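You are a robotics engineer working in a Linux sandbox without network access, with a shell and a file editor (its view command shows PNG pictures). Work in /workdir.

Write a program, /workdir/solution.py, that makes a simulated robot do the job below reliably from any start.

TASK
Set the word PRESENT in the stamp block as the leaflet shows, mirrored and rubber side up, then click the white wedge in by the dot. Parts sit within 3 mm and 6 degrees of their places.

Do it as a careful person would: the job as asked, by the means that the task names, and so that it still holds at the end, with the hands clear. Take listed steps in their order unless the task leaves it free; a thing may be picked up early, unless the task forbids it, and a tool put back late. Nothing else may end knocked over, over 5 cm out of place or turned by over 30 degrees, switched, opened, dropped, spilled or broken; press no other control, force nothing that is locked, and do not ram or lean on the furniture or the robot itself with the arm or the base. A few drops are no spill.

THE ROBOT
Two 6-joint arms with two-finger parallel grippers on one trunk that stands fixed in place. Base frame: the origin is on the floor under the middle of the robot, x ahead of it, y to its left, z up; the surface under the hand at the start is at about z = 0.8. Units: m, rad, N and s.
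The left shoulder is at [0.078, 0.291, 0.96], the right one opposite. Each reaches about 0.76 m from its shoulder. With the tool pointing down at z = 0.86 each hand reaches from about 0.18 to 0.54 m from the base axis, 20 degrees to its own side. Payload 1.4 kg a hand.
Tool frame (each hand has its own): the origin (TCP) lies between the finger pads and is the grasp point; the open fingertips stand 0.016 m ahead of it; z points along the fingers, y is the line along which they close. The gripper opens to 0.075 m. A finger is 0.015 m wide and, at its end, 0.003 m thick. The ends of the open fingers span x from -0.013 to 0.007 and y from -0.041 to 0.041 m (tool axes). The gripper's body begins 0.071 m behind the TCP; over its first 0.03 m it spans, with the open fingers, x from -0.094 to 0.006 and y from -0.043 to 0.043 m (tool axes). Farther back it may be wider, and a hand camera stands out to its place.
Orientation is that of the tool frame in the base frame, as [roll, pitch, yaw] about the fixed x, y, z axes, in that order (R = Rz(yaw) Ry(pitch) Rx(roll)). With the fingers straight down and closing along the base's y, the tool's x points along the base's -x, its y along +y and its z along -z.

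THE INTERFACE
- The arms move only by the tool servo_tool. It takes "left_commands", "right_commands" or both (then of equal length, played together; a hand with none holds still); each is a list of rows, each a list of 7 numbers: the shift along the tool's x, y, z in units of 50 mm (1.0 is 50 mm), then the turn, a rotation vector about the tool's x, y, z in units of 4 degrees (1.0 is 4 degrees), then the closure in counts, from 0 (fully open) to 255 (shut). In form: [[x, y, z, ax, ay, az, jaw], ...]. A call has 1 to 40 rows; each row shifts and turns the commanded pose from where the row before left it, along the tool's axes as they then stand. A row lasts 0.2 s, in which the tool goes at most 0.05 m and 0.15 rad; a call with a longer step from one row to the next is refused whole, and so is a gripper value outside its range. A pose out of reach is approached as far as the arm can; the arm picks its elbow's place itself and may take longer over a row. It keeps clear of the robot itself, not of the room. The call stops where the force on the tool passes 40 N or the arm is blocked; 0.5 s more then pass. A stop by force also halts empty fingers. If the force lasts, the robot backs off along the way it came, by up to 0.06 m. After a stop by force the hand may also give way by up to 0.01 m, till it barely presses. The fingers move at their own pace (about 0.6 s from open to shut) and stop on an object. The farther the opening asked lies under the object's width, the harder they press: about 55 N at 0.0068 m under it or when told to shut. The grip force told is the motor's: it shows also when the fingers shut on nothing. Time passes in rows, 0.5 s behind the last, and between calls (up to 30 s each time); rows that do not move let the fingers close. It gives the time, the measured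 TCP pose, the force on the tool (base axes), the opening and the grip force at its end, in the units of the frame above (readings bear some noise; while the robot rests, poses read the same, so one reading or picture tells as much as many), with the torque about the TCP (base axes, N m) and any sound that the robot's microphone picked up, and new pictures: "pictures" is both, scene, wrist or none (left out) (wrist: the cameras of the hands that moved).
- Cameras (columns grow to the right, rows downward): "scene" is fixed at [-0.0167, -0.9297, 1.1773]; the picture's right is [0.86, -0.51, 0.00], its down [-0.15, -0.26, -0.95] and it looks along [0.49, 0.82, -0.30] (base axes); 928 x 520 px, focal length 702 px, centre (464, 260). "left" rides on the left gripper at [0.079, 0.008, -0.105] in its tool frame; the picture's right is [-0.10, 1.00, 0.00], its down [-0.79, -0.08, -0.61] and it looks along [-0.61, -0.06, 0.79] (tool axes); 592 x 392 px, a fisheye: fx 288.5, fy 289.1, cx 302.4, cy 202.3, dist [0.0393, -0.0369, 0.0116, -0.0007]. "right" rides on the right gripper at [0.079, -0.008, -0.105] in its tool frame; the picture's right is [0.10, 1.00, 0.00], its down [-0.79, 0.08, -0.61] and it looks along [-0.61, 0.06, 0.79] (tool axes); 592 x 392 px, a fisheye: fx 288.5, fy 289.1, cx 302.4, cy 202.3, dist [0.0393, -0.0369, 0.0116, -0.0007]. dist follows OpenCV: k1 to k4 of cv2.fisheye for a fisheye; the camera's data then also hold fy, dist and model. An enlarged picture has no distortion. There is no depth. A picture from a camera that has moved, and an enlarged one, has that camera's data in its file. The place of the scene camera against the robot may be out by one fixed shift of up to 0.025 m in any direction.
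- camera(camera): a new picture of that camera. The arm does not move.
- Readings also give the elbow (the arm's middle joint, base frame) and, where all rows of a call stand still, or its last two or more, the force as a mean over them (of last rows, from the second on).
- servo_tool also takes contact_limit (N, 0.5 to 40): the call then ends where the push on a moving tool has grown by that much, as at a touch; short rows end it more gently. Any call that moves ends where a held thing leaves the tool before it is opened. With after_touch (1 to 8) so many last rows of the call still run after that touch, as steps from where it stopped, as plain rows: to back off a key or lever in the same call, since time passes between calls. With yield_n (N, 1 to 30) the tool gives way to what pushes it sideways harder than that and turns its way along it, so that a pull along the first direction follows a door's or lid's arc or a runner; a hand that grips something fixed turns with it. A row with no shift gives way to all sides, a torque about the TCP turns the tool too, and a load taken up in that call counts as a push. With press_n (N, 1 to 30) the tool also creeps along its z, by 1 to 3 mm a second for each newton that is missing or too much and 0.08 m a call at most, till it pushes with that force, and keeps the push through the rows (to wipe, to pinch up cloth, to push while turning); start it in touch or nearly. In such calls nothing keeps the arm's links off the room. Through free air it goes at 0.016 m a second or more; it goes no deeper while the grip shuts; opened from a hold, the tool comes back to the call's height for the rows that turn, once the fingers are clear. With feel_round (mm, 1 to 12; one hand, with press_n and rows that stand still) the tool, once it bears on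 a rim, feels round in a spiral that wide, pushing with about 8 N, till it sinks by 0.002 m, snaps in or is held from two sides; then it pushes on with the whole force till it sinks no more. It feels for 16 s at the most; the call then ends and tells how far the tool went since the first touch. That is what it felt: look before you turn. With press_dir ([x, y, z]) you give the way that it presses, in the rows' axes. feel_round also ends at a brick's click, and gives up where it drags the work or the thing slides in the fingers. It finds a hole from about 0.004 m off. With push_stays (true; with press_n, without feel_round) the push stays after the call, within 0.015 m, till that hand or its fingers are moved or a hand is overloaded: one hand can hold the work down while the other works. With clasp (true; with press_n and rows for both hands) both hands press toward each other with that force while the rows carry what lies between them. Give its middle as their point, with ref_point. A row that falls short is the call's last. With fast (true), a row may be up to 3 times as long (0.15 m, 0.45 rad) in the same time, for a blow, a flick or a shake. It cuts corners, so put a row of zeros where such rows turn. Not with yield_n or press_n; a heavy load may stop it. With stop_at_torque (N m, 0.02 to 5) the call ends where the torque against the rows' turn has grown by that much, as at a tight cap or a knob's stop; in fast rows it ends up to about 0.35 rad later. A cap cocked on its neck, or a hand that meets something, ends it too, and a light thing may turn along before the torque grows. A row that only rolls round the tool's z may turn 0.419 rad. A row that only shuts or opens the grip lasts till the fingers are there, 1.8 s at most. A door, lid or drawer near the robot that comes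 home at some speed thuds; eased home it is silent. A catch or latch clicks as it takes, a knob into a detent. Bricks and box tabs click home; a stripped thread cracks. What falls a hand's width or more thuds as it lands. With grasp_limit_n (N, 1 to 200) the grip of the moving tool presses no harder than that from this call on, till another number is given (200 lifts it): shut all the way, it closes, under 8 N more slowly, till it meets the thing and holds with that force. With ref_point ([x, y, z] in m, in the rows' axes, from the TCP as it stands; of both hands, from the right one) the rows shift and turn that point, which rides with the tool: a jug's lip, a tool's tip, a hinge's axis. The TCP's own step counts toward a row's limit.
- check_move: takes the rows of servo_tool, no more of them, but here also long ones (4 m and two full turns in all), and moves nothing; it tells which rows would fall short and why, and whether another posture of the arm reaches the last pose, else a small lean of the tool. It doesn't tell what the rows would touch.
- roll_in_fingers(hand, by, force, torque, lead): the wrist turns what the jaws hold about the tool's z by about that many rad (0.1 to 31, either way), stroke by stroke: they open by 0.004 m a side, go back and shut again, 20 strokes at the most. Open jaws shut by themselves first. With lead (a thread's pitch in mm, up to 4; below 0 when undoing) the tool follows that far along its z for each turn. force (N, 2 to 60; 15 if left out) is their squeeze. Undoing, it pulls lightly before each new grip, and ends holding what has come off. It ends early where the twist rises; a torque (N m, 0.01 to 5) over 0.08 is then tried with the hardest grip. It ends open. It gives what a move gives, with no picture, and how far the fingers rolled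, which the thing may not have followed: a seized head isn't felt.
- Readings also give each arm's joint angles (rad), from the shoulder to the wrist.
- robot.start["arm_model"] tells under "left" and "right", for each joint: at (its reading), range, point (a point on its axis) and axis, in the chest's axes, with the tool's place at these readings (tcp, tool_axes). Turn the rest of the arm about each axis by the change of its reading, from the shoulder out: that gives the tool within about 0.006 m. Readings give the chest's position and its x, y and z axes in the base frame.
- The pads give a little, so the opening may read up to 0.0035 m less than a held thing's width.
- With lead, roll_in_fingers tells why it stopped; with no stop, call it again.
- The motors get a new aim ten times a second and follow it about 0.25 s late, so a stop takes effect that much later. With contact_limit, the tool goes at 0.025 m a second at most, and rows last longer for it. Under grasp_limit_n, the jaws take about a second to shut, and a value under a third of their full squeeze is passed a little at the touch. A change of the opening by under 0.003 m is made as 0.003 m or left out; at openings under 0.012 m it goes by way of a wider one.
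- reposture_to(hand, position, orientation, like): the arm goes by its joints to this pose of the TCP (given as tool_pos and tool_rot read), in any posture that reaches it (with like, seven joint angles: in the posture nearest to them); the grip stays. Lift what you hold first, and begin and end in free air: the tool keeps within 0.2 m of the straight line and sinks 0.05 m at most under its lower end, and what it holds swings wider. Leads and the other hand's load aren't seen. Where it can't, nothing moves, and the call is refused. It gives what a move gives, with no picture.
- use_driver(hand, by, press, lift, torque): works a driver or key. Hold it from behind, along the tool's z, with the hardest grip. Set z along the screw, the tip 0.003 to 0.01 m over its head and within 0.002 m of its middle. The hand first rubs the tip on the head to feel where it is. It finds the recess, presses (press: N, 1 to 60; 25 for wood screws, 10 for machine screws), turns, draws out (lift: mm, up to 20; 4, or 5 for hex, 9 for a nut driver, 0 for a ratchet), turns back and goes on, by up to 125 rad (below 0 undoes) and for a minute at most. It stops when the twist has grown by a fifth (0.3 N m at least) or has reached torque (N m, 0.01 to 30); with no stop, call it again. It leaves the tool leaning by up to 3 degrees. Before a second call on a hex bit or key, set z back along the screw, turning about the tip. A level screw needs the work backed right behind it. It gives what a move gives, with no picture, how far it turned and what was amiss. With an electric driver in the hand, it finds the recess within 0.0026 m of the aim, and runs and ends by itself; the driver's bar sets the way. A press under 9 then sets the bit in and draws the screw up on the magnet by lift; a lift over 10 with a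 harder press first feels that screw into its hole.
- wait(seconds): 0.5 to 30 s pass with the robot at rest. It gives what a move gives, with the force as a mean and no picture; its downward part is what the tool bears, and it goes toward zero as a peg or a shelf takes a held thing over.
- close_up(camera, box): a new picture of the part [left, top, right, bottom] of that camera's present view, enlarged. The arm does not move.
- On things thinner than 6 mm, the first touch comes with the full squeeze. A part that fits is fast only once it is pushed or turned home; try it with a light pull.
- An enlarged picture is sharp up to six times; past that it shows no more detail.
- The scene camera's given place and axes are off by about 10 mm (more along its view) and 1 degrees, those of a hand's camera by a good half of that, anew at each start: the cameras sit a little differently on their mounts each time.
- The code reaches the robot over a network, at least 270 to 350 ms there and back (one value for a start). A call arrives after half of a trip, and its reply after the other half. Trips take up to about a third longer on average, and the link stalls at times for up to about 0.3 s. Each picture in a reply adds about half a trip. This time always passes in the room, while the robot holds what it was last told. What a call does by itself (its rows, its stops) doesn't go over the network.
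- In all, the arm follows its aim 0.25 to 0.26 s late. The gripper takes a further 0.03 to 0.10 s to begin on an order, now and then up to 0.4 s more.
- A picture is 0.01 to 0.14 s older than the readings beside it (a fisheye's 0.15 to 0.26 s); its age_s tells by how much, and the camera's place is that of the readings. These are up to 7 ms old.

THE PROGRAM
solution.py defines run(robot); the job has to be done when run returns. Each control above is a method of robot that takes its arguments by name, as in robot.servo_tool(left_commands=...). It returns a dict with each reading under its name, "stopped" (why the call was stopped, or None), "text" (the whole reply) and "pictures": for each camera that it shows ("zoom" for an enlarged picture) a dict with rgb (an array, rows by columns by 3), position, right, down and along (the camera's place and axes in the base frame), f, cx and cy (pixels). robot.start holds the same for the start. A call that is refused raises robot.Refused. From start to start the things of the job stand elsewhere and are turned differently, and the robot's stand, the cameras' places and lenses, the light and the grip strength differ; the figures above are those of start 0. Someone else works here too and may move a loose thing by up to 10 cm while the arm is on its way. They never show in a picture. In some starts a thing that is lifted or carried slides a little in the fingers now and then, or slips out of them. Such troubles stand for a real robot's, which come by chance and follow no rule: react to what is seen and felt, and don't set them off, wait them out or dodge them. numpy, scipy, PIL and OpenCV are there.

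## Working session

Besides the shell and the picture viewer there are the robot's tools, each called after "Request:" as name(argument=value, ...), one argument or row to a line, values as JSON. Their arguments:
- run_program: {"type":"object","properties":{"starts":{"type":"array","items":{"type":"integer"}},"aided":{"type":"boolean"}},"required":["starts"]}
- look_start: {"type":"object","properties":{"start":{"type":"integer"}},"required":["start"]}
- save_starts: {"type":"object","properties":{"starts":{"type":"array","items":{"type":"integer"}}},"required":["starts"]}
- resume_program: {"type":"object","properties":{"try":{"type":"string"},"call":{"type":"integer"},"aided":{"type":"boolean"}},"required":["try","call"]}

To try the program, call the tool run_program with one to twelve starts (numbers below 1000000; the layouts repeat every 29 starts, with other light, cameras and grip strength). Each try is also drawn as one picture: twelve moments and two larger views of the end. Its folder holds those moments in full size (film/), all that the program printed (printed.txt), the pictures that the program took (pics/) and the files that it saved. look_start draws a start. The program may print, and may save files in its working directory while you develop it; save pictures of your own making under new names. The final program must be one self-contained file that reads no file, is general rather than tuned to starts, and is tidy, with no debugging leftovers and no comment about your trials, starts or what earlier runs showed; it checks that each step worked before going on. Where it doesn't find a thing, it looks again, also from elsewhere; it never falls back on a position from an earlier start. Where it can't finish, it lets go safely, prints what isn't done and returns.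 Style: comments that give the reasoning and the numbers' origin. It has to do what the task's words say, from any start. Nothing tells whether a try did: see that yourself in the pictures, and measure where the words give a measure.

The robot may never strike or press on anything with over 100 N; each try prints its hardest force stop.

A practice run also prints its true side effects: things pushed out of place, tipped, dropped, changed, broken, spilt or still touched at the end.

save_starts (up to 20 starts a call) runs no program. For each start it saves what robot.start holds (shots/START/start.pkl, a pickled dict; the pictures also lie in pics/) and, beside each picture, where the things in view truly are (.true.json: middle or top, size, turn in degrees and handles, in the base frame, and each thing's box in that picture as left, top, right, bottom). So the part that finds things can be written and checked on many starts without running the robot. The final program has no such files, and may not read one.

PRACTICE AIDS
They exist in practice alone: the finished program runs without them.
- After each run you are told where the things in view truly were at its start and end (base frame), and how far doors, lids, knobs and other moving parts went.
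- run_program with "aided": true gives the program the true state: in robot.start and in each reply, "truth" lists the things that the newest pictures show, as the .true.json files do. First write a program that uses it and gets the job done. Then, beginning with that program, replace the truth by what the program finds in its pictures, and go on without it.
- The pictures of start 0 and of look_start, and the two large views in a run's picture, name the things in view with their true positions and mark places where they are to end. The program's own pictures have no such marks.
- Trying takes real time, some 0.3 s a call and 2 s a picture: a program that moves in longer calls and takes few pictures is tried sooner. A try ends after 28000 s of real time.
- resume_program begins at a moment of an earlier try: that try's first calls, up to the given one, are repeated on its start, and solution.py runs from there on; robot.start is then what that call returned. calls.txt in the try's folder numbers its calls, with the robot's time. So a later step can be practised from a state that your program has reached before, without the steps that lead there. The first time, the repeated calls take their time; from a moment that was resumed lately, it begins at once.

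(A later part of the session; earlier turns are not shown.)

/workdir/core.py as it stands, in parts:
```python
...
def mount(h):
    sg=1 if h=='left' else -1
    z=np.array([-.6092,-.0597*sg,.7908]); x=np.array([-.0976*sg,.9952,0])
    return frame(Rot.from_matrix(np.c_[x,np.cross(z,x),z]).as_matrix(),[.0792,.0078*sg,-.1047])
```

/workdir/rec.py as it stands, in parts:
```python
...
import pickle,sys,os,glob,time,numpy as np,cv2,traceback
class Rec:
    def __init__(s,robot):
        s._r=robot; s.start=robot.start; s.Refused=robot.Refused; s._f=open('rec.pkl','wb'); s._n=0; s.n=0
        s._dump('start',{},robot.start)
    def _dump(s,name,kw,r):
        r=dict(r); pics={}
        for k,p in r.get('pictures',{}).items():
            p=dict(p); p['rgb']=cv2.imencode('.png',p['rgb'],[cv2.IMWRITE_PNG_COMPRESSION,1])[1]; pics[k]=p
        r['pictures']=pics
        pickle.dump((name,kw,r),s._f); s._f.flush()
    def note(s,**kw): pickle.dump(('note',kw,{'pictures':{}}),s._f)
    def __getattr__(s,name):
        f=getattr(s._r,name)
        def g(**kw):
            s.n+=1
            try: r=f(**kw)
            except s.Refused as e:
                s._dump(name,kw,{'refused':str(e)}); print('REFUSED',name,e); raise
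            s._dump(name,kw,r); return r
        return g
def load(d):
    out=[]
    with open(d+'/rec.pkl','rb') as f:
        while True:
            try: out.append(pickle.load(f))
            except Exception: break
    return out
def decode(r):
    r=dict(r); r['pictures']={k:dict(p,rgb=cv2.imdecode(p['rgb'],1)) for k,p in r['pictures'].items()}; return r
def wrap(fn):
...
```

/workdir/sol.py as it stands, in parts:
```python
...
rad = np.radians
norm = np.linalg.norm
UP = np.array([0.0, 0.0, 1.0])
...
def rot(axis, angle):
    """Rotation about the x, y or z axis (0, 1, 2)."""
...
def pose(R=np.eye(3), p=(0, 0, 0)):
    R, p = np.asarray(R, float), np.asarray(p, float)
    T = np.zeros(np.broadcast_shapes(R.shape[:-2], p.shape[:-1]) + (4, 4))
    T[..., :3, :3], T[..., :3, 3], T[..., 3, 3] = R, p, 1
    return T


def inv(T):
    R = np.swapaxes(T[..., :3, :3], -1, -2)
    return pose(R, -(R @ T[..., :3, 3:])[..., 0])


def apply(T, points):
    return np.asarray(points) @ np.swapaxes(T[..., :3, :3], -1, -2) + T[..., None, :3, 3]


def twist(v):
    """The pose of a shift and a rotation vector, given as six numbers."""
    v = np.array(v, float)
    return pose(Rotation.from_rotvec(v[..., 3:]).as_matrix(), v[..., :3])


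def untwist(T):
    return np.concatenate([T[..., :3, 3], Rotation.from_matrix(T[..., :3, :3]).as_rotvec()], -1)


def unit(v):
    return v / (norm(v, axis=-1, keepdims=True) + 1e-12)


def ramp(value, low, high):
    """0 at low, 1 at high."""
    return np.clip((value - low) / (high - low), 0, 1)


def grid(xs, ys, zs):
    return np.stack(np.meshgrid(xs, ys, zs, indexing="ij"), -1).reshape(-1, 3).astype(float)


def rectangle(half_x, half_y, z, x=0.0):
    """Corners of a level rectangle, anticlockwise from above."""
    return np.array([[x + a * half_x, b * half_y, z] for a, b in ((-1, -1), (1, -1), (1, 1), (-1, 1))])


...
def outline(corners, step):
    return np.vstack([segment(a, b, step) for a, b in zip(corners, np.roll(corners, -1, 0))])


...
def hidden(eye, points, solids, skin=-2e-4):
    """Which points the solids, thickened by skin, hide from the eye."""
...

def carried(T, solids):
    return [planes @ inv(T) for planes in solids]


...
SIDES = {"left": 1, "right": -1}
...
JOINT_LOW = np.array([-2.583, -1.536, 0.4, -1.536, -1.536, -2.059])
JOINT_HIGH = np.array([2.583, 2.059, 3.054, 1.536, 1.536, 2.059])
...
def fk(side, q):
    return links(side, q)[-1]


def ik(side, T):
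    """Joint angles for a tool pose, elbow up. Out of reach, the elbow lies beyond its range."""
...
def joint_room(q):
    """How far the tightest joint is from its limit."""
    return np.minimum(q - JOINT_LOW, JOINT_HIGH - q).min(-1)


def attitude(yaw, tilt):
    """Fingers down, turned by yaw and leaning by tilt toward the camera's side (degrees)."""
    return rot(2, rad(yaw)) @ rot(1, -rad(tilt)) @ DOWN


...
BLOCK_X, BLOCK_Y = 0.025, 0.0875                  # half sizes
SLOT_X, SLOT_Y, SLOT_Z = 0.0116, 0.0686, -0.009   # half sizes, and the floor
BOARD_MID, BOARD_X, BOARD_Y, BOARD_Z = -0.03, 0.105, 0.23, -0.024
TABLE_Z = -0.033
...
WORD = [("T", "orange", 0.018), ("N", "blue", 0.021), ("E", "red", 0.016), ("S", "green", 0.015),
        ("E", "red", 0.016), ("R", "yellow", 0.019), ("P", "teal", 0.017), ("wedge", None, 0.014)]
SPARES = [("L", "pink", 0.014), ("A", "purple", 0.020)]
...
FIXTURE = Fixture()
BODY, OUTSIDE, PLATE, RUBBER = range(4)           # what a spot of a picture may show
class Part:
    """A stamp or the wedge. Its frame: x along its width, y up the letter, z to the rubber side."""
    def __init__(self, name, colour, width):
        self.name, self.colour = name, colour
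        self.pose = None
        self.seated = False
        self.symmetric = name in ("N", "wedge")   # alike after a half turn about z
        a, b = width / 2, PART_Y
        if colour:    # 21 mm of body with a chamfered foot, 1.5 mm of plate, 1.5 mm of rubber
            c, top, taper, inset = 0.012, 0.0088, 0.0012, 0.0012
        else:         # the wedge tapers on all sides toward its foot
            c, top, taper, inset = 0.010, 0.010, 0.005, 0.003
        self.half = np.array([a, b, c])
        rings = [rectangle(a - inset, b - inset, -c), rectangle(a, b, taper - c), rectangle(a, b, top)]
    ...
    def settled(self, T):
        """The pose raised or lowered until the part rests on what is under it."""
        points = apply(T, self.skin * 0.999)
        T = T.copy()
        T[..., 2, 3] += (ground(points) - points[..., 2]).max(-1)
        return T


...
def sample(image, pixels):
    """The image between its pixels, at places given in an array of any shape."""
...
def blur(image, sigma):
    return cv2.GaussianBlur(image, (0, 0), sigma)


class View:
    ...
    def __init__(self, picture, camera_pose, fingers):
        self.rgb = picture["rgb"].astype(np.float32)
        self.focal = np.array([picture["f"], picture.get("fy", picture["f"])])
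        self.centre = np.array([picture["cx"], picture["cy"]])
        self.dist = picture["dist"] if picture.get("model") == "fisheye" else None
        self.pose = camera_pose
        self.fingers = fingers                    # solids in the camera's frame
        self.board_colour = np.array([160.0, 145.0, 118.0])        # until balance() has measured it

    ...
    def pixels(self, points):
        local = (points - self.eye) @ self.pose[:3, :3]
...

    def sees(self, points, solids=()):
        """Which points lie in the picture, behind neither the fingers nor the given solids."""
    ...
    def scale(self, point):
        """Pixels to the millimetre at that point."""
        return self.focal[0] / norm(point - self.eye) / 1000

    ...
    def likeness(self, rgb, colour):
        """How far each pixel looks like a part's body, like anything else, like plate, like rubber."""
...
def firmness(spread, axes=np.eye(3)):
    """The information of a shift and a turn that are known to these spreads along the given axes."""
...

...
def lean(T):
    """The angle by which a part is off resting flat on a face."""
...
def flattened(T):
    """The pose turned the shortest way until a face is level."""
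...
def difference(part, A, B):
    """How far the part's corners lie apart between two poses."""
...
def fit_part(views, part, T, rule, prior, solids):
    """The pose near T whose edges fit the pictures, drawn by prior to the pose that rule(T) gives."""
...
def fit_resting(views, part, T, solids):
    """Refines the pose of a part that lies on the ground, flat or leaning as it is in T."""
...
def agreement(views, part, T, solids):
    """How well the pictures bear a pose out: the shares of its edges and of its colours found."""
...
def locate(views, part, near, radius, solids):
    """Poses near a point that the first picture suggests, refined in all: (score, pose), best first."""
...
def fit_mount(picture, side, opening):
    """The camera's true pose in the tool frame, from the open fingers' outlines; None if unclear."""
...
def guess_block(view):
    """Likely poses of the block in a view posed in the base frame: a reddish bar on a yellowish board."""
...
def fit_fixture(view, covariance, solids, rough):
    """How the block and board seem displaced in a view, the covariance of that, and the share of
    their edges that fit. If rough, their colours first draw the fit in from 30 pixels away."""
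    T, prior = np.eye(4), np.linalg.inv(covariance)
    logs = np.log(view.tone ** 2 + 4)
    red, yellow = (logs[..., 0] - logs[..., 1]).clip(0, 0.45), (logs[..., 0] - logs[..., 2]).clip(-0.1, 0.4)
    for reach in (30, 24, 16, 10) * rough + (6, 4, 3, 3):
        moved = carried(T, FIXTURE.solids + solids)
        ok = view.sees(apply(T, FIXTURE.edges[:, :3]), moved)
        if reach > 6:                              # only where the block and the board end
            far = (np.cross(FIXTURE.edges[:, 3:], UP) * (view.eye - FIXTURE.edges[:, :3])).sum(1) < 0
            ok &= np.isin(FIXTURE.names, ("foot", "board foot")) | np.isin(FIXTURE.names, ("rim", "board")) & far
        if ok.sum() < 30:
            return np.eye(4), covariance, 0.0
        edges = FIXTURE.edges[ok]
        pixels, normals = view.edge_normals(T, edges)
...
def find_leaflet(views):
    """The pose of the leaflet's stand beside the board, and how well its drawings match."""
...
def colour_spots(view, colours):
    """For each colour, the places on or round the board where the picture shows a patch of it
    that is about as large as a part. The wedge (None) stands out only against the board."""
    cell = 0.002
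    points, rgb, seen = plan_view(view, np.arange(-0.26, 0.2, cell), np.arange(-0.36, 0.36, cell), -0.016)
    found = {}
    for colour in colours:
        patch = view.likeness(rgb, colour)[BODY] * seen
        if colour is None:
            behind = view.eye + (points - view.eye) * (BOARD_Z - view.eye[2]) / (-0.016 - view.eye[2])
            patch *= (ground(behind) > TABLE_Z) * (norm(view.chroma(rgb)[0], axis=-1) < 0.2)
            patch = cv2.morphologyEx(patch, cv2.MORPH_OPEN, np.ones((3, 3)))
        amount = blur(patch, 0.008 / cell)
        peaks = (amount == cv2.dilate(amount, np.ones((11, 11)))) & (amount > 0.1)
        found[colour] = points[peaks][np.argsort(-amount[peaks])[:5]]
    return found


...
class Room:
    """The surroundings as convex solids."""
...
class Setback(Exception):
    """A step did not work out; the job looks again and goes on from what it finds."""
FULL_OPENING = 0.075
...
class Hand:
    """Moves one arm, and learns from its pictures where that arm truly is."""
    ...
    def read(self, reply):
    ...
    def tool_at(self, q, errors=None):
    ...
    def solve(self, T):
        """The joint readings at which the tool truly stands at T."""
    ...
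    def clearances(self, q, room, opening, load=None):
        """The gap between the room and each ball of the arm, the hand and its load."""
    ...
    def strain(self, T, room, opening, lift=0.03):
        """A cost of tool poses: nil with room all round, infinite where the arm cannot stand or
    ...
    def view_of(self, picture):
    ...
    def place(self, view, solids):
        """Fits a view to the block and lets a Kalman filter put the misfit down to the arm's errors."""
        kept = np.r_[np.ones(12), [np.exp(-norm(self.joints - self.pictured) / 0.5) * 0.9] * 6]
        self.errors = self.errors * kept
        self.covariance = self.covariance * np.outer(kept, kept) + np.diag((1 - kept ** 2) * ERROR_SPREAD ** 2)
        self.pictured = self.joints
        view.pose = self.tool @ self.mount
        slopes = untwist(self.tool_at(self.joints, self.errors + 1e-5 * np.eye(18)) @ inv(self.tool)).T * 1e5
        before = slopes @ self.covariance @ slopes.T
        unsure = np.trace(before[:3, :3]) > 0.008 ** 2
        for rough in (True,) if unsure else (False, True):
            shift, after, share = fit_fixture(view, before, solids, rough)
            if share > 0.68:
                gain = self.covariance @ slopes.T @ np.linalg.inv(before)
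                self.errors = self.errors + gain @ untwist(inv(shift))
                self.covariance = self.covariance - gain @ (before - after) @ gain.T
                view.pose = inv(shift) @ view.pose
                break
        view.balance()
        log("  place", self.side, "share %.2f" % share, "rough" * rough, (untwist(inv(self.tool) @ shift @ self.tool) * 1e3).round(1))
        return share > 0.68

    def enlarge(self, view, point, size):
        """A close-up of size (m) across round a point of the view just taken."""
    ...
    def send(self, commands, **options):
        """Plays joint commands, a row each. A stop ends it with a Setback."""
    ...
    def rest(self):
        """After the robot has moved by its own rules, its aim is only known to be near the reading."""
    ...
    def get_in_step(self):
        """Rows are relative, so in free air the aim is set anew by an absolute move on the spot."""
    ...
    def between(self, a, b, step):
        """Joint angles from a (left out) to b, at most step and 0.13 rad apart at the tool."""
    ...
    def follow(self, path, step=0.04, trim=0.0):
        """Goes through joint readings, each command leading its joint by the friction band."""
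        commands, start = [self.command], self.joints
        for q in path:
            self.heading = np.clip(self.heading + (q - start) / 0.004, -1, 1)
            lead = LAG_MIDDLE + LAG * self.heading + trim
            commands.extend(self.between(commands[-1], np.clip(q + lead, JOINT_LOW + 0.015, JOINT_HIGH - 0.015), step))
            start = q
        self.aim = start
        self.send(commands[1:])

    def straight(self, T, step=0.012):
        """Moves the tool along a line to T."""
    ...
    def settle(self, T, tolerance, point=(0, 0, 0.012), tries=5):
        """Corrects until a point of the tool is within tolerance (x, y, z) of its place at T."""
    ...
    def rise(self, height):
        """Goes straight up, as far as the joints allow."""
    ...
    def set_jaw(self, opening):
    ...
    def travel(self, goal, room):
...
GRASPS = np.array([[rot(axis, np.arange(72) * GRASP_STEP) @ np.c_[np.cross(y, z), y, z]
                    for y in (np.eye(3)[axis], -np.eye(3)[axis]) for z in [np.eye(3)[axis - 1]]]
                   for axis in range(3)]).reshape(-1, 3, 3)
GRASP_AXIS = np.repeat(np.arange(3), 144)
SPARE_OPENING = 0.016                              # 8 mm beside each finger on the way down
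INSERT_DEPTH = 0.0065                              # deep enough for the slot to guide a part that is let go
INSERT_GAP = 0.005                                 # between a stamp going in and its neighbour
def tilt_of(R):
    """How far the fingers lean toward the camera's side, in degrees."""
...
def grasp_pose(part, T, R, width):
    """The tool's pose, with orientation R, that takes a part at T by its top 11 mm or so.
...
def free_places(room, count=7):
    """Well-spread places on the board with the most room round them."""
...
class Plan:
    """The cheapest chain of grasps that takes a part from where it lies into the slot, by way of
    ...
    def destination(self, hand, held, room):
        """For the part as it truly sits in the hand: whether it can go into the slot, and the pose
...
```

```bash
cd /workdir; cat > src/9_job.py <<'E'
# ---------------------------------------------------------------------------------------------
# The job
# ---------------------------------------------------------------------------------------------

class Bench:
    """What is known of the things on the table, and the looking that keeps it true."""

    def __init__(self, robot):
        self.hands = [Hand(robot, side) for side in SIDES]
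        self.hand = self.hands[0]                  # the one at work; the other waits at home
        self.word = [Part(*entry) for entry in WORD]
        self.parts = self.word + [Part(*entry) for entry in SPARES]
        self.leaflet = None
        self.ruled_out = []                        # colours and places that proved to be no part

    def others(self, part=None):
        return [other for other in self.parts if other.pose is not None and other is not part]

    def solids(self, part=None):
        """The block, the board and all parts but this one."""
        return FIXTURE.solids + [carried(other.pose, [other.solid])[0] for other in self.others(part)]

    def room(self, part=None, hand=None):
        other = self.hands[(hand or self.hand) is self.hands[0]]
        return Room(self.others(part), self.leaflet, other.tool_at(other.home))

    def use(self, hand):
        if hand is not self.hand:
            self.hand.travel(self.hand.home, self.room())
            self.hand = hand

    # ----- The first look round

    def leave_start(self):
        """Brings both hands home, away from the leaflet's stand, which is as high as they are."""
        for hand in self.hands:
            hand.get_in_step()
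            start = hand.reading
            x, y, z = start[:3, 3]
            places = []
            if z < 0.95:
                # A low hand has the leaning sheet over it or before it, and steps out first.
                places = [(x, y + 0.11, z), (x - 0.1, y + 0.11, z + 0.1)] if x > 0.4 else [(x - 0.06, y, z)]
                places.append((min(x - 0.06, 0.28), places[-1][1], 1.03))
            hand.follow([ik(hand.side, pose(start[:3, :3], place)) for place in places] + [hand.home], 0.025)

    def calibrate(self, hand):
        """Finds the camera's true place on the gripper, against several backgrounds if need be."""
        mounts = []
        for shift in (None, (0, 0), (0.04, -0.08), (-0.03, -0.04), (0.04, 0)):
            if shift is None:
                picture = hand.robot.start["pictures"][hand.side]
            else:
                place = (shift[0], shift[1] * SIDES[hand.side], 0)
                hand.follow([ik(hand.side, pose(p=place) @ fk(hand.side, hand.home))])
                picture = hand.picture()
            mounts += [mount for mount in [fit_mount(picture, hand.side, hand.opening)] if mount is not None]
            if len(mounts) == 2:
                break
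        if not mounts:
            raise Setback(f"the {hand.side} camera does not show the fingers clearly")
        hand.mount = mounts[0] @ twist(untwist(inv(mounts[0]) @ mounts[-1]) / 2)

    def find_block(self):
        """Looks for the block with the left hand, from one high place after another."""
        left, right = self.hands
        for x, y, yaw in ((0.36, 0.12, -25), (0.33, 0.03, -10), (0.33, 0.22, -10), (0.4, 0.2, -45), (0.27, 0.1, 0)):
            left.follow([ik(left.side, pose(attitude(yaw, 10), (x, y, 0.99)))])
            picture = left.picture()
            for guess in guess_block(left.view_of(picture)):
                left.base = inv(guess)
                view = left.view_of(picture)
                if left.place(view, FIXTURE.solids):
                    right.base = left.base
                    return view
            left.base = np.eye(4)
        raise Setback("the stamp block was not found")

    def survey(self):
        self.leave_start()
        for hand in self.hands:
            self.calibrate(hand)
        views = [self.find_block(), self.hands[1].look(FIXTURE.solids)]
        self.leaflet, match = find_leaflet(views)
        log("leaflet", self.leaflet[:2, 3], match)
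        self.notice(views[0])
        for point in ((-0.05, 0.1, BOARD_Z), (-0.05, -0.13, BOARD_Z)):
            self.go_and_see(np.array(point), 0.27)
            self.look()
        # The two Es are alike; the first goes to the one that lies on the same side as its neighbours.
        first, second = (part for part in self.word if part.name == "E")
        if first.pose is not None and second.pose is not None and first.pose[1, 3] > second.pose[1, 3]:
            first.pose, second.pose = second.pose, first.pose

    # ----- Looking for parts

    def go_and_see(self, point, distance, wanted=UP, seen_from=(), part=None):
        """Brings a camera to where it sees a point from about the wanted direction, and from
        elsewhere than before."""
        yaws, tilts, offs = grid(np.arange(-120, 121, 15), np.arange(-35, 21, 5), (4, 12, 20)).T
        R = attitude(yaws, tilts)
        options = []
        for hand in self.hands:
            # The point is to show so many degrees above the picture's middle, where the fingers end.
            rays = (R @ hand.mount[:3, :3] @ rot(0, rad(offs)))[..., 2]
            room = self.room(hand=hand)
            for reach in (distance, 1.2 * distance):
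                eyes = point - reach * rays
                tools = pose(R, eyes - R @ hand.mount[:3, 3])
                q = hand.solve(tools)
                ok = np.flatnonzero(joint_room(q) > 0.06)
                ok = ok[hand.clearances(q[ok], room, FULL_OPENING).min(1, initial=1) > 0.02]
                # Seen from 20 degrees aside, a part shows its sides as well as its top.
                cost = ((np.arccos(-rays[ok] @ wanted) - rad(20)) / rad(20)) ** 2
                for eye in seen_from:
                    cost += 4 * ramp(norm(rays[ok] - unit(point - eye), axis=1), 0.6, 0.2)
                block = apply(inv(tools[ok] @ hand.mount), grid([0], (-BLOCK_Y, 0, BLOCK_Y), [0]))
                slopes = block[..., :2] / block[..., 2:].clip(0.01)
                cost += 1 - ((np.abs(slopes[..., 0]) < 1.2) & (np.abs(slopes[..., 1] + 0.25) < 0.45)).mean(1)
                cost += 0.4 * norm(q[ok] - hand.joints, axis=1) + 0.7 * (hand is not self.hand) + 0.5 * (reach > distance)
                options += [(c, hand, q[k], eyes[k]) for c, k in zip(cost, ok)]
        solids = self.solids(part)
        for _, hand, q, eye in sorted(options, key=lambda option: option[0]):
            if part is None or not hidden(eye, point[None], solids)[0]:
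                self.use(hand)
                hand.jaw = FULL_OPENING
                hand.travel(q, self.room())
                return
        raise Setback("no camera can be brought to see that place")

    def look(self):
        """A picture by the hand at work, from which all that is known is brought up to date."""
        hand = self.hand
        held = [carried(hand.tool @ hand.load[1], [hand.load[0].solid])[0]] if hand.load else []
        view = hand.look(self.solids() + held)
        view.fingers = view.fingers + carried(inv(hand.tool @ hand.mount), held) if not hand.load else \
            view.fingers
        if view.placed:
            self.notice(view, held)
        return view

    def notice(self, view, held=()):
        """Forgets loose parts that are no longer where they were, and looks for the missing ones."""
        loose = [part for part in self.parts if not part.seated and not (self.hand.load and self.hand.load[0] is part)]
        for part in loose:
            if part.pose is None or not part.colour:
                continue
            solids, middle = self.solids(part) + list(held), part.pose[:3, 3]
            if view.scale(middle) < 0.9 or view.sees(apply(part.pose, part.skin[::7]), solids + carried(part.pose, [])).mean() < 0.6:
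                continue
            points = middle + grid(*[(-0.006, 0, 0.006)] * 3)
            if view.likeness(sample(view.rgb, view.pixels(np.vstack([points, apply(part.pose, part.spots)]))), part.colour)[BODY].mean() < 0.06:
                log("  gone", part.name, middle)
                part.pose = None
            elif view.scale(middle) > 1.35 * part.detail:
                self.adopt(part, view, [middle], solids)
        missing = [part for part in loose if part.pose is None]
        spots = colour_spots(view, {part.colour for part in missing}) if missing else {}
        for part in missing:
            taken = [other.pose[:3, 3] for other in self.others() if other.colour == part.colour]
            taken += [place for colour, place in self.ruled_out if colour == part.colour]
            places = [spot for spot in spots[part.colour] if all(norm(spot - place) > 0.02 for place in taken)]
            self.adopt(part, view, places, self.solids(part) + list(held))

    def adopt(self, part, view, places, solids):
        """Takes the best pose near any of the places as the part's, if it is good enough for a wide picture."""
        score, T = max((locate([view], part, place, 10, solids)[0] for place in places),
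                       key=lambda pair: pair[0], default=(0, None))
        if score > 0.5:
            part.pose, part.detail = T, view.scale(T[:3, 3])
            log("  adopt", part.name, "%.2f" % score, describe(T))

    def search(self, part):
        """Looks over the board and the table round it until something like the part turns up."""
        for distance in (0.27, 0.2):
            for x, y in ((0.02, -0.15), (-0.1, -0.15), (-0.12, 0.0), (-0.1, 0.15), (0.02, 0.15), (0.06, 0)):
                self.go_and_see(np.array([x, y, BOARD_Z]), distance)
                view = self.look()
                if part.pose is None and not part.colour:
                    self.scan_paper(part, view)
                if part.pose is not None:
                    return
        self.ruled_out.clear()
        raise Setback(f"the {part.name} was not found")

    def scan_paper(self, wedge, view):
        """On the white paper round the board the wedge shows by its edges alone, so close-ups of
        that strip are searched."""
        strip = outline(rectangle(BOARD_X + 0.022, BOARD_Y + 0.022, TABLE_Z + 0.008, BOARD_MID), 0.035)[:, :3]
        strip = strip[view.sees(strip, self.solids()) & (norm(strip - view.eye, axis=1) < 0.33)]
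        best = 0.55
        while len(strip):
            middle = strip[norm(strip - view.eye, axis=1).argmin()]
            near = norm(strip - middle, axis=1) < 0.04
            zoom = self.hand.enlarge(view, middle, 0.16)
            for place in strip[near]:
                score, T = locate([zoom], wedge, place, 24, self.solids())[0]
                log("  scan", place, "%.2f" % score, describe(T))
                if score > best and all(norm(T[:3, 3] - spot) > 0.01 for _, spot in self.ruled_out):
                    best, wedge.pose, wedge.detail = score, T, zoom.scale(place)
            strip = strip[~near]

    def inspect(self, part):
        """Finds how a part lies, in close-ups from as many sides as it takes to be sure."""
        zooms = []
        for _ in range(7):
            if part.pose is None:
                zooms = []
                self.search(part)
            wanted = unit(UP + 0.8 * part.pose[:3, 2] * bool(part.colour))
            self.go_and_see(part.pose[:3, 3], 0.17, wanted, [zoom.eye for zoom in zooms], part)
            before = part.pose[:3, 3]
            view = self.look()
            if part.pose is None or norm(part.pose[:3, 3] - before) > 0.025:
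                zooms = []
                continue
            zooms.insert(0, self.hand.enlarge(view, part.pose[:3, 3], 0.075))
            solids = self.solids(part)
            found = locate(zooms, part, part.pose[:3, 3], 12, solids)
            for axis in range(3):                  # the same box, the other way round
                T = fit_resting(zooms, part, found[0][1] @ pose(rot(axis, np.pi)), solids)
                found.append((agreement(zooms, part, T, solids).mean() - 0.03 * (lean(T) > 0.1), T))
            score, T = max(found, key=lambda pair: pair[0])
            rival = max(other for other, A in found + [(0, pose(p=UP))] if difference(part, A, T) > 0.005)
            log("inspect", part.name, self.hand.side, "%.2f rival %.2f" % (score, rival), describe(T), show(zooms[0], part, T))
            if score < 0.55:
                self.ruled_out.append((part.colour, part.pose[:3, 3]))
                part.pose = None
                continue
            part.pose, part.detail = T, zooms[0].scale(T[:3, 3])
            if score - rival > 0.05 or len(zooms) == 3:
                return
        raise Setback(f"the {part.name} could not be made out")


class Job(Bench):
    """Takes the parts to the slot, one after the other."""

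    def check_place(self, part):
        """Refines a part's pose from where the hand stands, just before it is gripped."""
        view = self.look()
        if part.pose is None:
            raise Setback(f"the {part.name} has been moved")
        zoom, solids = self.hand.enlarge(view, part.pose[:3, 3], 0.06), self.solids(part)
        T = fit_resting([zoom], part, part.pose, solids)
        score = agreement([zoom], part, T, solids).mean()
        if score < 0.65:
            rivals = [pair for pair in locate([zoom], part, part.pose[:3, 3], 10, solids) if pair[0] > score + 0.08]
            score, T = (rivals + [(score, T)])[0]
        log("check", part.name, "%.2f" % score, "%.1f" % (difference(part, T, part.pose) * 1e3), show(zoom, part, T))
        moved = difference(part, T, part.pose) > 0.007
        part.pose = T
        if moved or score < 0.45:
            raise Setback(f"the {part.name} is not as it was")

    def check_load(self):
        """Finds how the held part sits in the fingers now, and gives its pose."""
        hand = self.hand
        part, held = hand.load
        if hand.opening < hand.jaw + 0.002:
            raise Setback(f"the {part.name} has slipped out")
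        view = self.look()
        tool = hand.tool
        zoom, solids = hand.enlarge(view, (tool @ held)[:3, 3], 0.06), self.solids()
        # Between flat pads it can only slide along them and turn about the line of closing.
        prior = firmness((0.004, 0.0006, 0.002, 0.02, 0.15, 0.02), tool[:3, :3])
        best = (0, None)
        for guess in [(0, 0, 0)] + list(product((0, -0.004, 0.004), (0, 0.004, -0.004), (0, -0.17, 0.17, -0.35, 0.35)))[1:]:
            start = tool @ twist((guess[0], 0, guess[1], 0, guess[2], 0)) @ held
            T = fit_part([zoom], part, start, lambda _: start, prior, solids)
            best = max(best, (agreement([zoom], part, T, solids).mean(), T), key=lambda pair: pair[0])
            if best[0] > 0.68:
                break
        log("load", part.name, "%.2f" % best[0], (untwist(inv(tool) @ best[1] @ inv(held)) * 1e3).round(1), describe(best[1]), show(zoom, part, best[1]))
        if best[0] > 0.45:
            hand.load = (part, inv(tool) @ best[1])
        return tool @ hand.load[1]

    def pick(self, part, grasp):
        hand = self.hand
        width = 2 * part.half[GRASP_AXIS[grasp]]

        def gripping():
            return grasp_pose(part, part.pose, part.pose[:3, :3] @ GRASPS[grasp], width)[0]

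        hand.jaw = width + SPARE_OPENING
        hand.travel(hand.solve(pose(p=0.03 * UP) @ gripping()), self.room())
        self.check_place(part)
        hand.straight(pose(p=0.022 * UP) @ gripping())
        hand.straight(gripping())
        self.check_place(part)
        hand.settle(gripping(), (0.0015, 0.0015, 0.0012), tries=3)
        held = inv(hand.tool) @ part.pose
        hand.set_jaw(width - 0.008)                # the full squeeze
        log("grip", part.name, "%.1f of %.1f" % (hand.opening * 1e3, width * 1e3), hand.reply[hand.side + "_grip_force"])
        if not -0.0045 < hand.opening - width < 0.002:
            raise Setback(f"the grip on the {part.name} missed")
        # The pads centre the part and turn its faces parallel to them.
        closing = held[:3, GRASP_AXIS[grasp]] * np.sign(held[1, GRASP_AXIS[grasp]])
        held = pose(twist(np.r_[0, 0, 0, np.cross(closing, (0, 1, 0))])[:3, :3] @ held[:3, :3], held[:3, 3] * [1, 0, 1])
        hand.load, part.pose = (part, held), None
        hand.rise(0.03)
        self.check_load()

    def let_go(self):
        """Opens the fingers a little and draws them straight up."""
        hand = self.hand
        if hand.load:
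            part, held = hand.load
            part.pose, part.detail, hand.load = part.settled(flattened(hand.tool @ held)), 0, None
        hand.set_jaw(hand.opening + 0.012)
        hand.rise(0.035)

    def carry(self, T):
        hand = self.hand
        hand.travel(hand.solve(T @ inv(hand.load[1])), self.room())

    def put_down(self, T):
        hand = self.hand
        self.carry(pose(p=0.022 * UP) @ T)
        before = hand.load[1]
        self.check_load()
        part, held = hand.load
        T = part.settled(T @ inv(before) @ held)   # a slip in the fingers must not turn the hand
        hand.straight(T @ inv(held))
        hand.settle(T @ inv(held), (0.004, 0.004, 0.001), tries=2)
        self.let_go()

    def insert(self, goal, place):
        """Lowers the held part into the slot at goal and slides it along to its place (y)."""
        hand, part = self.hand, self.hand.load[0]

        def tool(T):
            return T @ inv(hand.load[1])

        def foot(T):
            return apply(T, [-part.half[2] * UP])[0]

        self.carry(pose(p=(INSERT_DEPTH + 0.022) * UP) @ goal)
        self.check_load()
        over = pose(p=(INSERT_DEPTH + 0.003) * UP) @ goal
        hand.straight(tool(pose(p=0.016 * UP) @ over))
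        for attempt in range(4):
            hand.straight(tool(over))
            for _ in range(4):
                hand.settle(tool(over), (0.0006, 0.0012, 0.0015), foot(hand.load[1]), tries=3)
                T = self.check_load()
                miss, turn = foot(T) - foot(over), untwist(T @ inv(over))[3:]
                log("over", (miss * 1e3).round(1), np.degrees(turn).round(1))
                if (np.abs(miss) < (0.0008, 0.002, 0.003)).all() and norm(turn) < rad(2.5):
                    break
            hand.straight(tool(goal), 0.004)
            hand.settle(tool(goal), (0.01, 0.01, 0.0015), foot(hand.load[1]), tries=2)
            T = self.check_load()
            log("down", ((foot(T) - foot(goal)) * 1e3).round(1), np.degrees(untwist(T @ inv(goal))[3:]).round(1), hand.reply[hand.side + "_force"])
            if foot(T)[2] < -0.0035:
                break
        else:
            raise Setback(f"the {part.name} does not go into the slot")
        for push in (0.002, 0.004) * bool(part.colour):
            hand.straight(tool(pose(goal[:3, :3], (0, place + push, goal[2, 3]))), 0.004)
            T = self.check_load()
            log("slid", ((foot(T) - [0, place, 0]) * 1e3).round(1), hand.reply[hand.side + "_force"])
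            if T[1, 3] > place - 0.0007:
                break
        self.let_go()
        part.pose = pose(goal[:3, :3], (0, T[1, 3], SLOT_Z + part.half[2]))
        part.seated = True

    def place_of(self, part):
        """The y of a part's middle in the finished row."""
        widths = [2 * other.half[0] for other in self.word[:self.word.index(part)]]
        return SLOT_Y - sum(widths) - part.half[0]

    def set_part(self, part):
        place = self.place_of(part)
        entry = place - (INSERT_GAP if part.colour else 0.0006)
        tried = []
        for _ in range(10):
            try:
                self.inspect(part)
                plan = Plan(self.hands, part, entry, [self.room(part, hand) for hand in self.hands], tried)
                log("plan", part.name, "%.2f" % plan.cost, self.hands[plan.hand_index].side, GRASP_AXIS[plan.grasp],
                    "tilt %.0f" % tilt_of(part.pose[:3, :3] @ GRASPS[plan.grasp]))
                if not np.isfinite(plan.cost):
                    raise Setback(f"no grasp reaches the {part.name}")
                tried.append((plan.hand_index, part.pose[:3, :3] @ GRASPS[plan.grasp]))
                self.use(self.hands[plan.hand_index])
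                self.pick(part, plan.grasp)
                tried.clear()
                cost, direct, T = plan.destination(self.hand, self.hand.load[1], self.room())
                log("destination", "%.2f" % cost, direct, describe(T))
                if not np.isfinite(cost):
                    raise Setback(f"the {part.name} sits badly in the fingers")
                if direct:
                    self.insert(T, place)
                    return
                self.put_down(T)
            except Setback as setback:
                log("SETBACK", setback)
                self.recover()
        raise Setback(f"the {part.name} could not be set")

    def recover(self):
        """Frees the hand: what it still holds goes down where there is room."""
        hand = self.hand
        if hand.load and hand.opening < hand.jaw + 0.002:
            hand.load = None
        if not hand.load:
            self.let_go()
            return
        hand.rise(0.025)
        part, held = hand.load
        room = self.room()
        R = rot(2, rad(np.arange(0, 360, 15)))[:, None] @ flattened(hand.tool @ held)[:3, :3]
        poses = part.settled(pose(R, free_places(room)).reshape(-1, 4, 4))
        self.put_down(poses[hand.strain(poses @ inv(held), room, hand.opening + 0.01).argmin()])

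    def press_wedge(self):
        wedge = self.word[-1]
        options = []
        for hand in self.hands:
            R = attitude(*grid(np.arange(-180, 180, 15), (0, -5, 5), [0]).T[:2])
            top = wedge.pose[:3, 3] + [0, -0.002, wedge.half[2] + 0.002]
            tools = pose(R, top - R @ [0, 0, 0.016])
            costs = hand.strain(tools, self.room(wedge, hand), 0.0) + 0.7 * (hand is not self.hand)
            options.append((costs.min(), hand, tools[costs.argmin()]))
        cost, hand, tool = min(options, key=lambda option: option[0])
        log("press", cost, hand.side, describe(tool))
        self.use(hand)
        hand.jaw = 0.0
        hand.travel(hand.solve(pose(p=0.02 * UP) @ tool), self.room())
        self.look()
        hand.straight(pose(p=0.004 * UP) @ tool)
        hand.settle(pose(p=0.004 * UP) @ tool, (0.001, 0.001, 0.002))
        for force in (8, 15, 25):
            hand.send([hand.command] * 10, press_n=force)
            log("pressed", force, hand.tool[:3, 3], hand.reply["text"])
        hand.rest()
        hand.rise(0.04)
        self.look()

    def do(self):
        self.survey()
        for part in self.word:
            self.set_part(part)
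        self.press_wedge()
        self.hand.travel(self.hand.home, self.room())


def run(robot):
    Job(robot).do()
E
python3 - <<'E'
s=open('/workdir/src/9_job.py').read()
s=s.replace('''        view.fingers = view.fingers + carried(inv(hand.tool @ hand.mount), held) if not hand.load else \\
            view.fingers
''','')
s=s.replace("solids + carried(part.pose, [])","solids")
open('/workdir/src/9_job.py','w').write(s)
s=open('/workdir/src/2_things.py').read()
s=s.replace('''        self.pose = None
''','''        self.pose = None                          # None while it is held or missing
        self.detail = 0                           # pixels to the millimetre in the picture that gave the pose
''')
open('/workdir/src/2_things.py','w').write(s)
s=open('/workdir/src/3_view.py').read()
s=s.replace('''        self.board_colour = np.array''','''        self.placed = False                       # whether the block and board in it bear that pose out
        self.board_colour = np.array''',1)
open('/workdir/src/3_view.py','w').write(s)
s=open('/workdir/src/5_scene.py').read()
s=s.replace("carried(T, FIXTURE.solids + solids)","carried(T, solids)")
s=s.replace('''        amount = blur(patch, 0.008 / cell)
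''','''        if colour == "orange":                     # the block's brown is much the same hue
            patch *= 1 - 0.8 * hidden(view.eye, (points - 0.007 * UP).reshape(-1, 3), FIXTURE.solids[1:], 0.002).reshape(seen.shape)
        amount = blur(patch, 0.008 / cell)
''')
s=s.replace("[:5]]","[:3]]")
open('/workdir/src/5_scene.py','w').write(s)
s=open('/workdir/src/7_hand.py').read()
s=s.replace('''                view.pose = inv(shift) @ view.pose
                break''','''                view.pose, view.placed = inv(shift) @ view.pose, True
                break''')
s=s.replace("        return share > 0.68\n","        return view.placed\n")
s=s.replace('''            commands.extend(self.between(commands[-1], np.clip(q + lead, JOINT_LOW + 0.015, JOINT_HIGH - 0.015), step))
''','''            if len(commands) > 1 and step > 0.02:  # the arm trails by a row, and would cut the corner
                commands.append(commands[-1])
            commands.extend(self.between(commands[-1], np.clip(q + lead, JOINT_LOW + 0.015, JOINT_HIGH - 0.015), step))
''')
open('/workdir/src/7_hand.py','w').write(s)
E
cat > build.py <<'E'
import glob,sys,re
s='\n\n'.join(open(f).read().rstrip('\n')+'\n' for f in sorted(glob.glob('/workdir/src/*.py')))
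open('/workdir/sol.py','w').write(s+'\nfrom devlog import log,describe,show\n')
def strip(s):
    out=[];depth=0
    for l in s.split('\n'):
        if depth or l.lstrip().startswith('log('):
            depth+=l.count('(')-l.count(')'); continue
        out.append(l)
    return '\n'.join(out)
if 'final' in sys.argv: open('/workdir/solution.py','w').write(strip(s))
if 'dev' in sys.argv:
    open('/workdir/solution.py','w').write(s+"\nimport sys\nsys.path.insert(0,'/workdir')\nfrom devlog import log,describe,show\nimport rec,devlog\ndevlog.S=globals()\nrun=rec.wrap(run)\n")
E
cat > devlog.py <<'E'
import numpy as np,cv2,os,rec
np.set_printoptions(precision=3,suppress=True,linewidth=200)
S=None; N=[0]; QUIET=[False]; DIR=['dbg']
def sol():
    if S: return S
    import sol; return vars(sol)
def log(*a):
    if not QUIET[0]: print('[%d %.0f]'%(rec.NOW[0],rec.NOW[1]),*a)
def describe(T):
    return '(%.1f %.1f %.1f) yaw %.0f tilt %.0f'%(*(T[:3,3]*1e3),np.degrees(np.arctan2(T[1,0],T[0,0])),np.degrees(np.arccos(T[2,2].clip(-1,1))))
def show(V,part,T,size=.028,px=280):
    if QUIET[0]: return ''
    s=sol(); c=V.pixels(T[None,:3,3])[0]; r=V.scale(T[:3,3])*size*1e3; k=px/2/r
    im=cv2.warpAffine(V.rgb,np.array([[k,0,px/2-k*c[0]],[0,k,px/2-k*c[1]]]),(px,px),flags=cv2.INTER_CUBIC).clip(0,255).astype(np.uint8)[:,:,::-1].copy()
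    for u in V.pixels(s['apply'](T,s['shown_edges'](V,part,T,[])[:,:3])): cv2.circle(im,tuple(int(a*16) for a in (u-c)*k+px/2),16,(255,0,255),-1,cv2.LINE_AA,4)
    F=s['FIXTURE']; P=F.edges[np.isin(F.names,('slot','rim')),:3]
    for u in V.pixels(P[V.sees(P,F.solids)]): cv2.circle(im,tuple(int(a*16) for a in np.clip((u-c)*k+px/2,-99,999)),14,(0,255,0),-1,cv2.LINE_AA,4)
    os.makedirs(DIR[0],exist_ok=True); cv2.imwrite('%s/%04d.jpg'%(DIR[0],rec.NOW[0]),im); return ''
E
python3 - <<'E'
s=open('/workdir/rec.py').read()
s=s.replace("class Rec:","NOW=[0,0.]\nclass Rec:")
s=s.replace("            s._dump(name,kw,r); return r","            NOW[0]=s.n; NOW[1]=r.get('t',NOW[1]); s._dump(name,kw,r); return r")
s=s.replace("cv2.imencode('.png',p['rgb'],[cv2.IMWRITE_PNG_COMPRESSION,1])[1]","cv2.imencode('.png',p['rgb'],[cv2.IMWRITE_PNG_COMPRESSION,1])[1]")
s+='''
class Replay:
    """plays a recorded try back to the program"""
    class Refused(Exception): pass
    class End(BaseException): pass
    def __init__(s,d,stop=10**9):
        s.L=[x for x in load(d) if x[0]!='note']; s.start=decode(s.L[0][2]); s.n=0; s.stop=stop
    def __getattr__(s,name):
        def g(**kw):
            s.n+=1
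            if s.n>=len(s.L) or s.n>s.stop: raise s.End('end')
            n,k,r=s.L[s.n]
            if n!=name: raise s.End('diverged at %d: %s for %s'%(s.n,name,n))
            if 'refused' in r: raise s.Refused(r['refused'])
            NOW[0]=s.n; NOW[1]=r.get('t',NOW[1]); return decode(r)
        return g
'''
open('/workdir/rec.py','w').write(s)
E
python3 build.py dev; df -h /workdir | tail -1; du -sh runs; python3 -c "
import rec
L=rec.load('runs/007_start0')
for n,kw,r in L[:12]: print(n,{k:(v if k!='pictures' else {c:p['rgb'].size for c,p in v.items()}) for k,v in r.items() if k in ('t','stopped','pictures')})
print(L[1][2].keys()); print(L[1][2]['text'])"
```

```text
/dev/vda        252G  1.9G   80G   3% /
349M	runs
start {'stopped': None, 't': 0.0, 'pictures': {'scene': 643888, 'right': 317347, 'left': 396533}}
servo_tool {'stopped': None, 't': 1.6, 'pictures': {}}
reposture_to {'stopped': None, 't': 2.6, 'pictures': {}}
servo_tool {'stopped': None, 't': 4.2, 'pictures': {}}
reposture_to {'stopped': None, 't': 5.3, 'pictures': {}}
servo_tool {'stopped': None, 't': 6.5, 'pictures': {}}
camera {'stopped': None, 'pictures': {'left': 389063}}
close_up {'stopped': None, 'pictures': {'zoom': 550088}}
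servo_tool {'stopped': None, 't': 9.5, 'pictures': {}}
close_up {'stopped': None, 'pictures': {'zoom': 522817}}
servo_tool {'stopped': None, 't': 12.3, 'pictures': {}}
camera {'stopped': None, 'pictures': {'left': 406946}}
dict_keys(['stopped', 'text', 't', 'left_tool_pos', 'left_tool_rot', 'left_force', 'left_torque', 'left_opening', 'left_grip_force', 'left_joint angles', 'left_elbow', 'right_tool_pos', 'right_tool_rot', 'right_force', 'right_torque', 'right_opening', 'right_grip_force', 'right_joint angles', 'right_elbow', "right joints allow a turn about the tool's z of", 'chest position', 'chest axes', 'pictures'])
t: 1.6
left_tool_pos: [0.294, 0.1641, 1.0309]
left_tool_rot: [3.136, 0.017, 3.135]
left_force: [0.4, 1.0, 0.3]
left_torque: [0.02, -0.02, 0.02]
left_opening: 0.0751
left_grip_force: 0.1
left_joint angles: [0.463, 0.148, 0.0, 1.459, 1.52, 1.583, 0.456]
left_elbow: [0.113, 0.274, 1.221]
right_tool_pos: [0.2507, -0.3024, 1.0001]
right_tool_rot: [-3.14, -0.007, -3.14]
right_force: [3.6, -0.5, 2.6]
right_torque: [0.0, 0.05, 0.07]
right_opening: 0.0751
right_grip_force: 0.0
right_joint angles: [-0.009, -0.133, 0.0, 1.871, 1.41, 1.573, -0.01]
right_elbow: [0.045, -0.3, 1.2221]
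right joints allow a turn about the tool's z of: [2.269, -2.269]
chest position: [0.0002, 0.0002, 0.96]
chest axes: [[1.0, 0.0, 0.0], [0.0, 1.0, 0.0], [0.0, 0.0, 1.0]]
```

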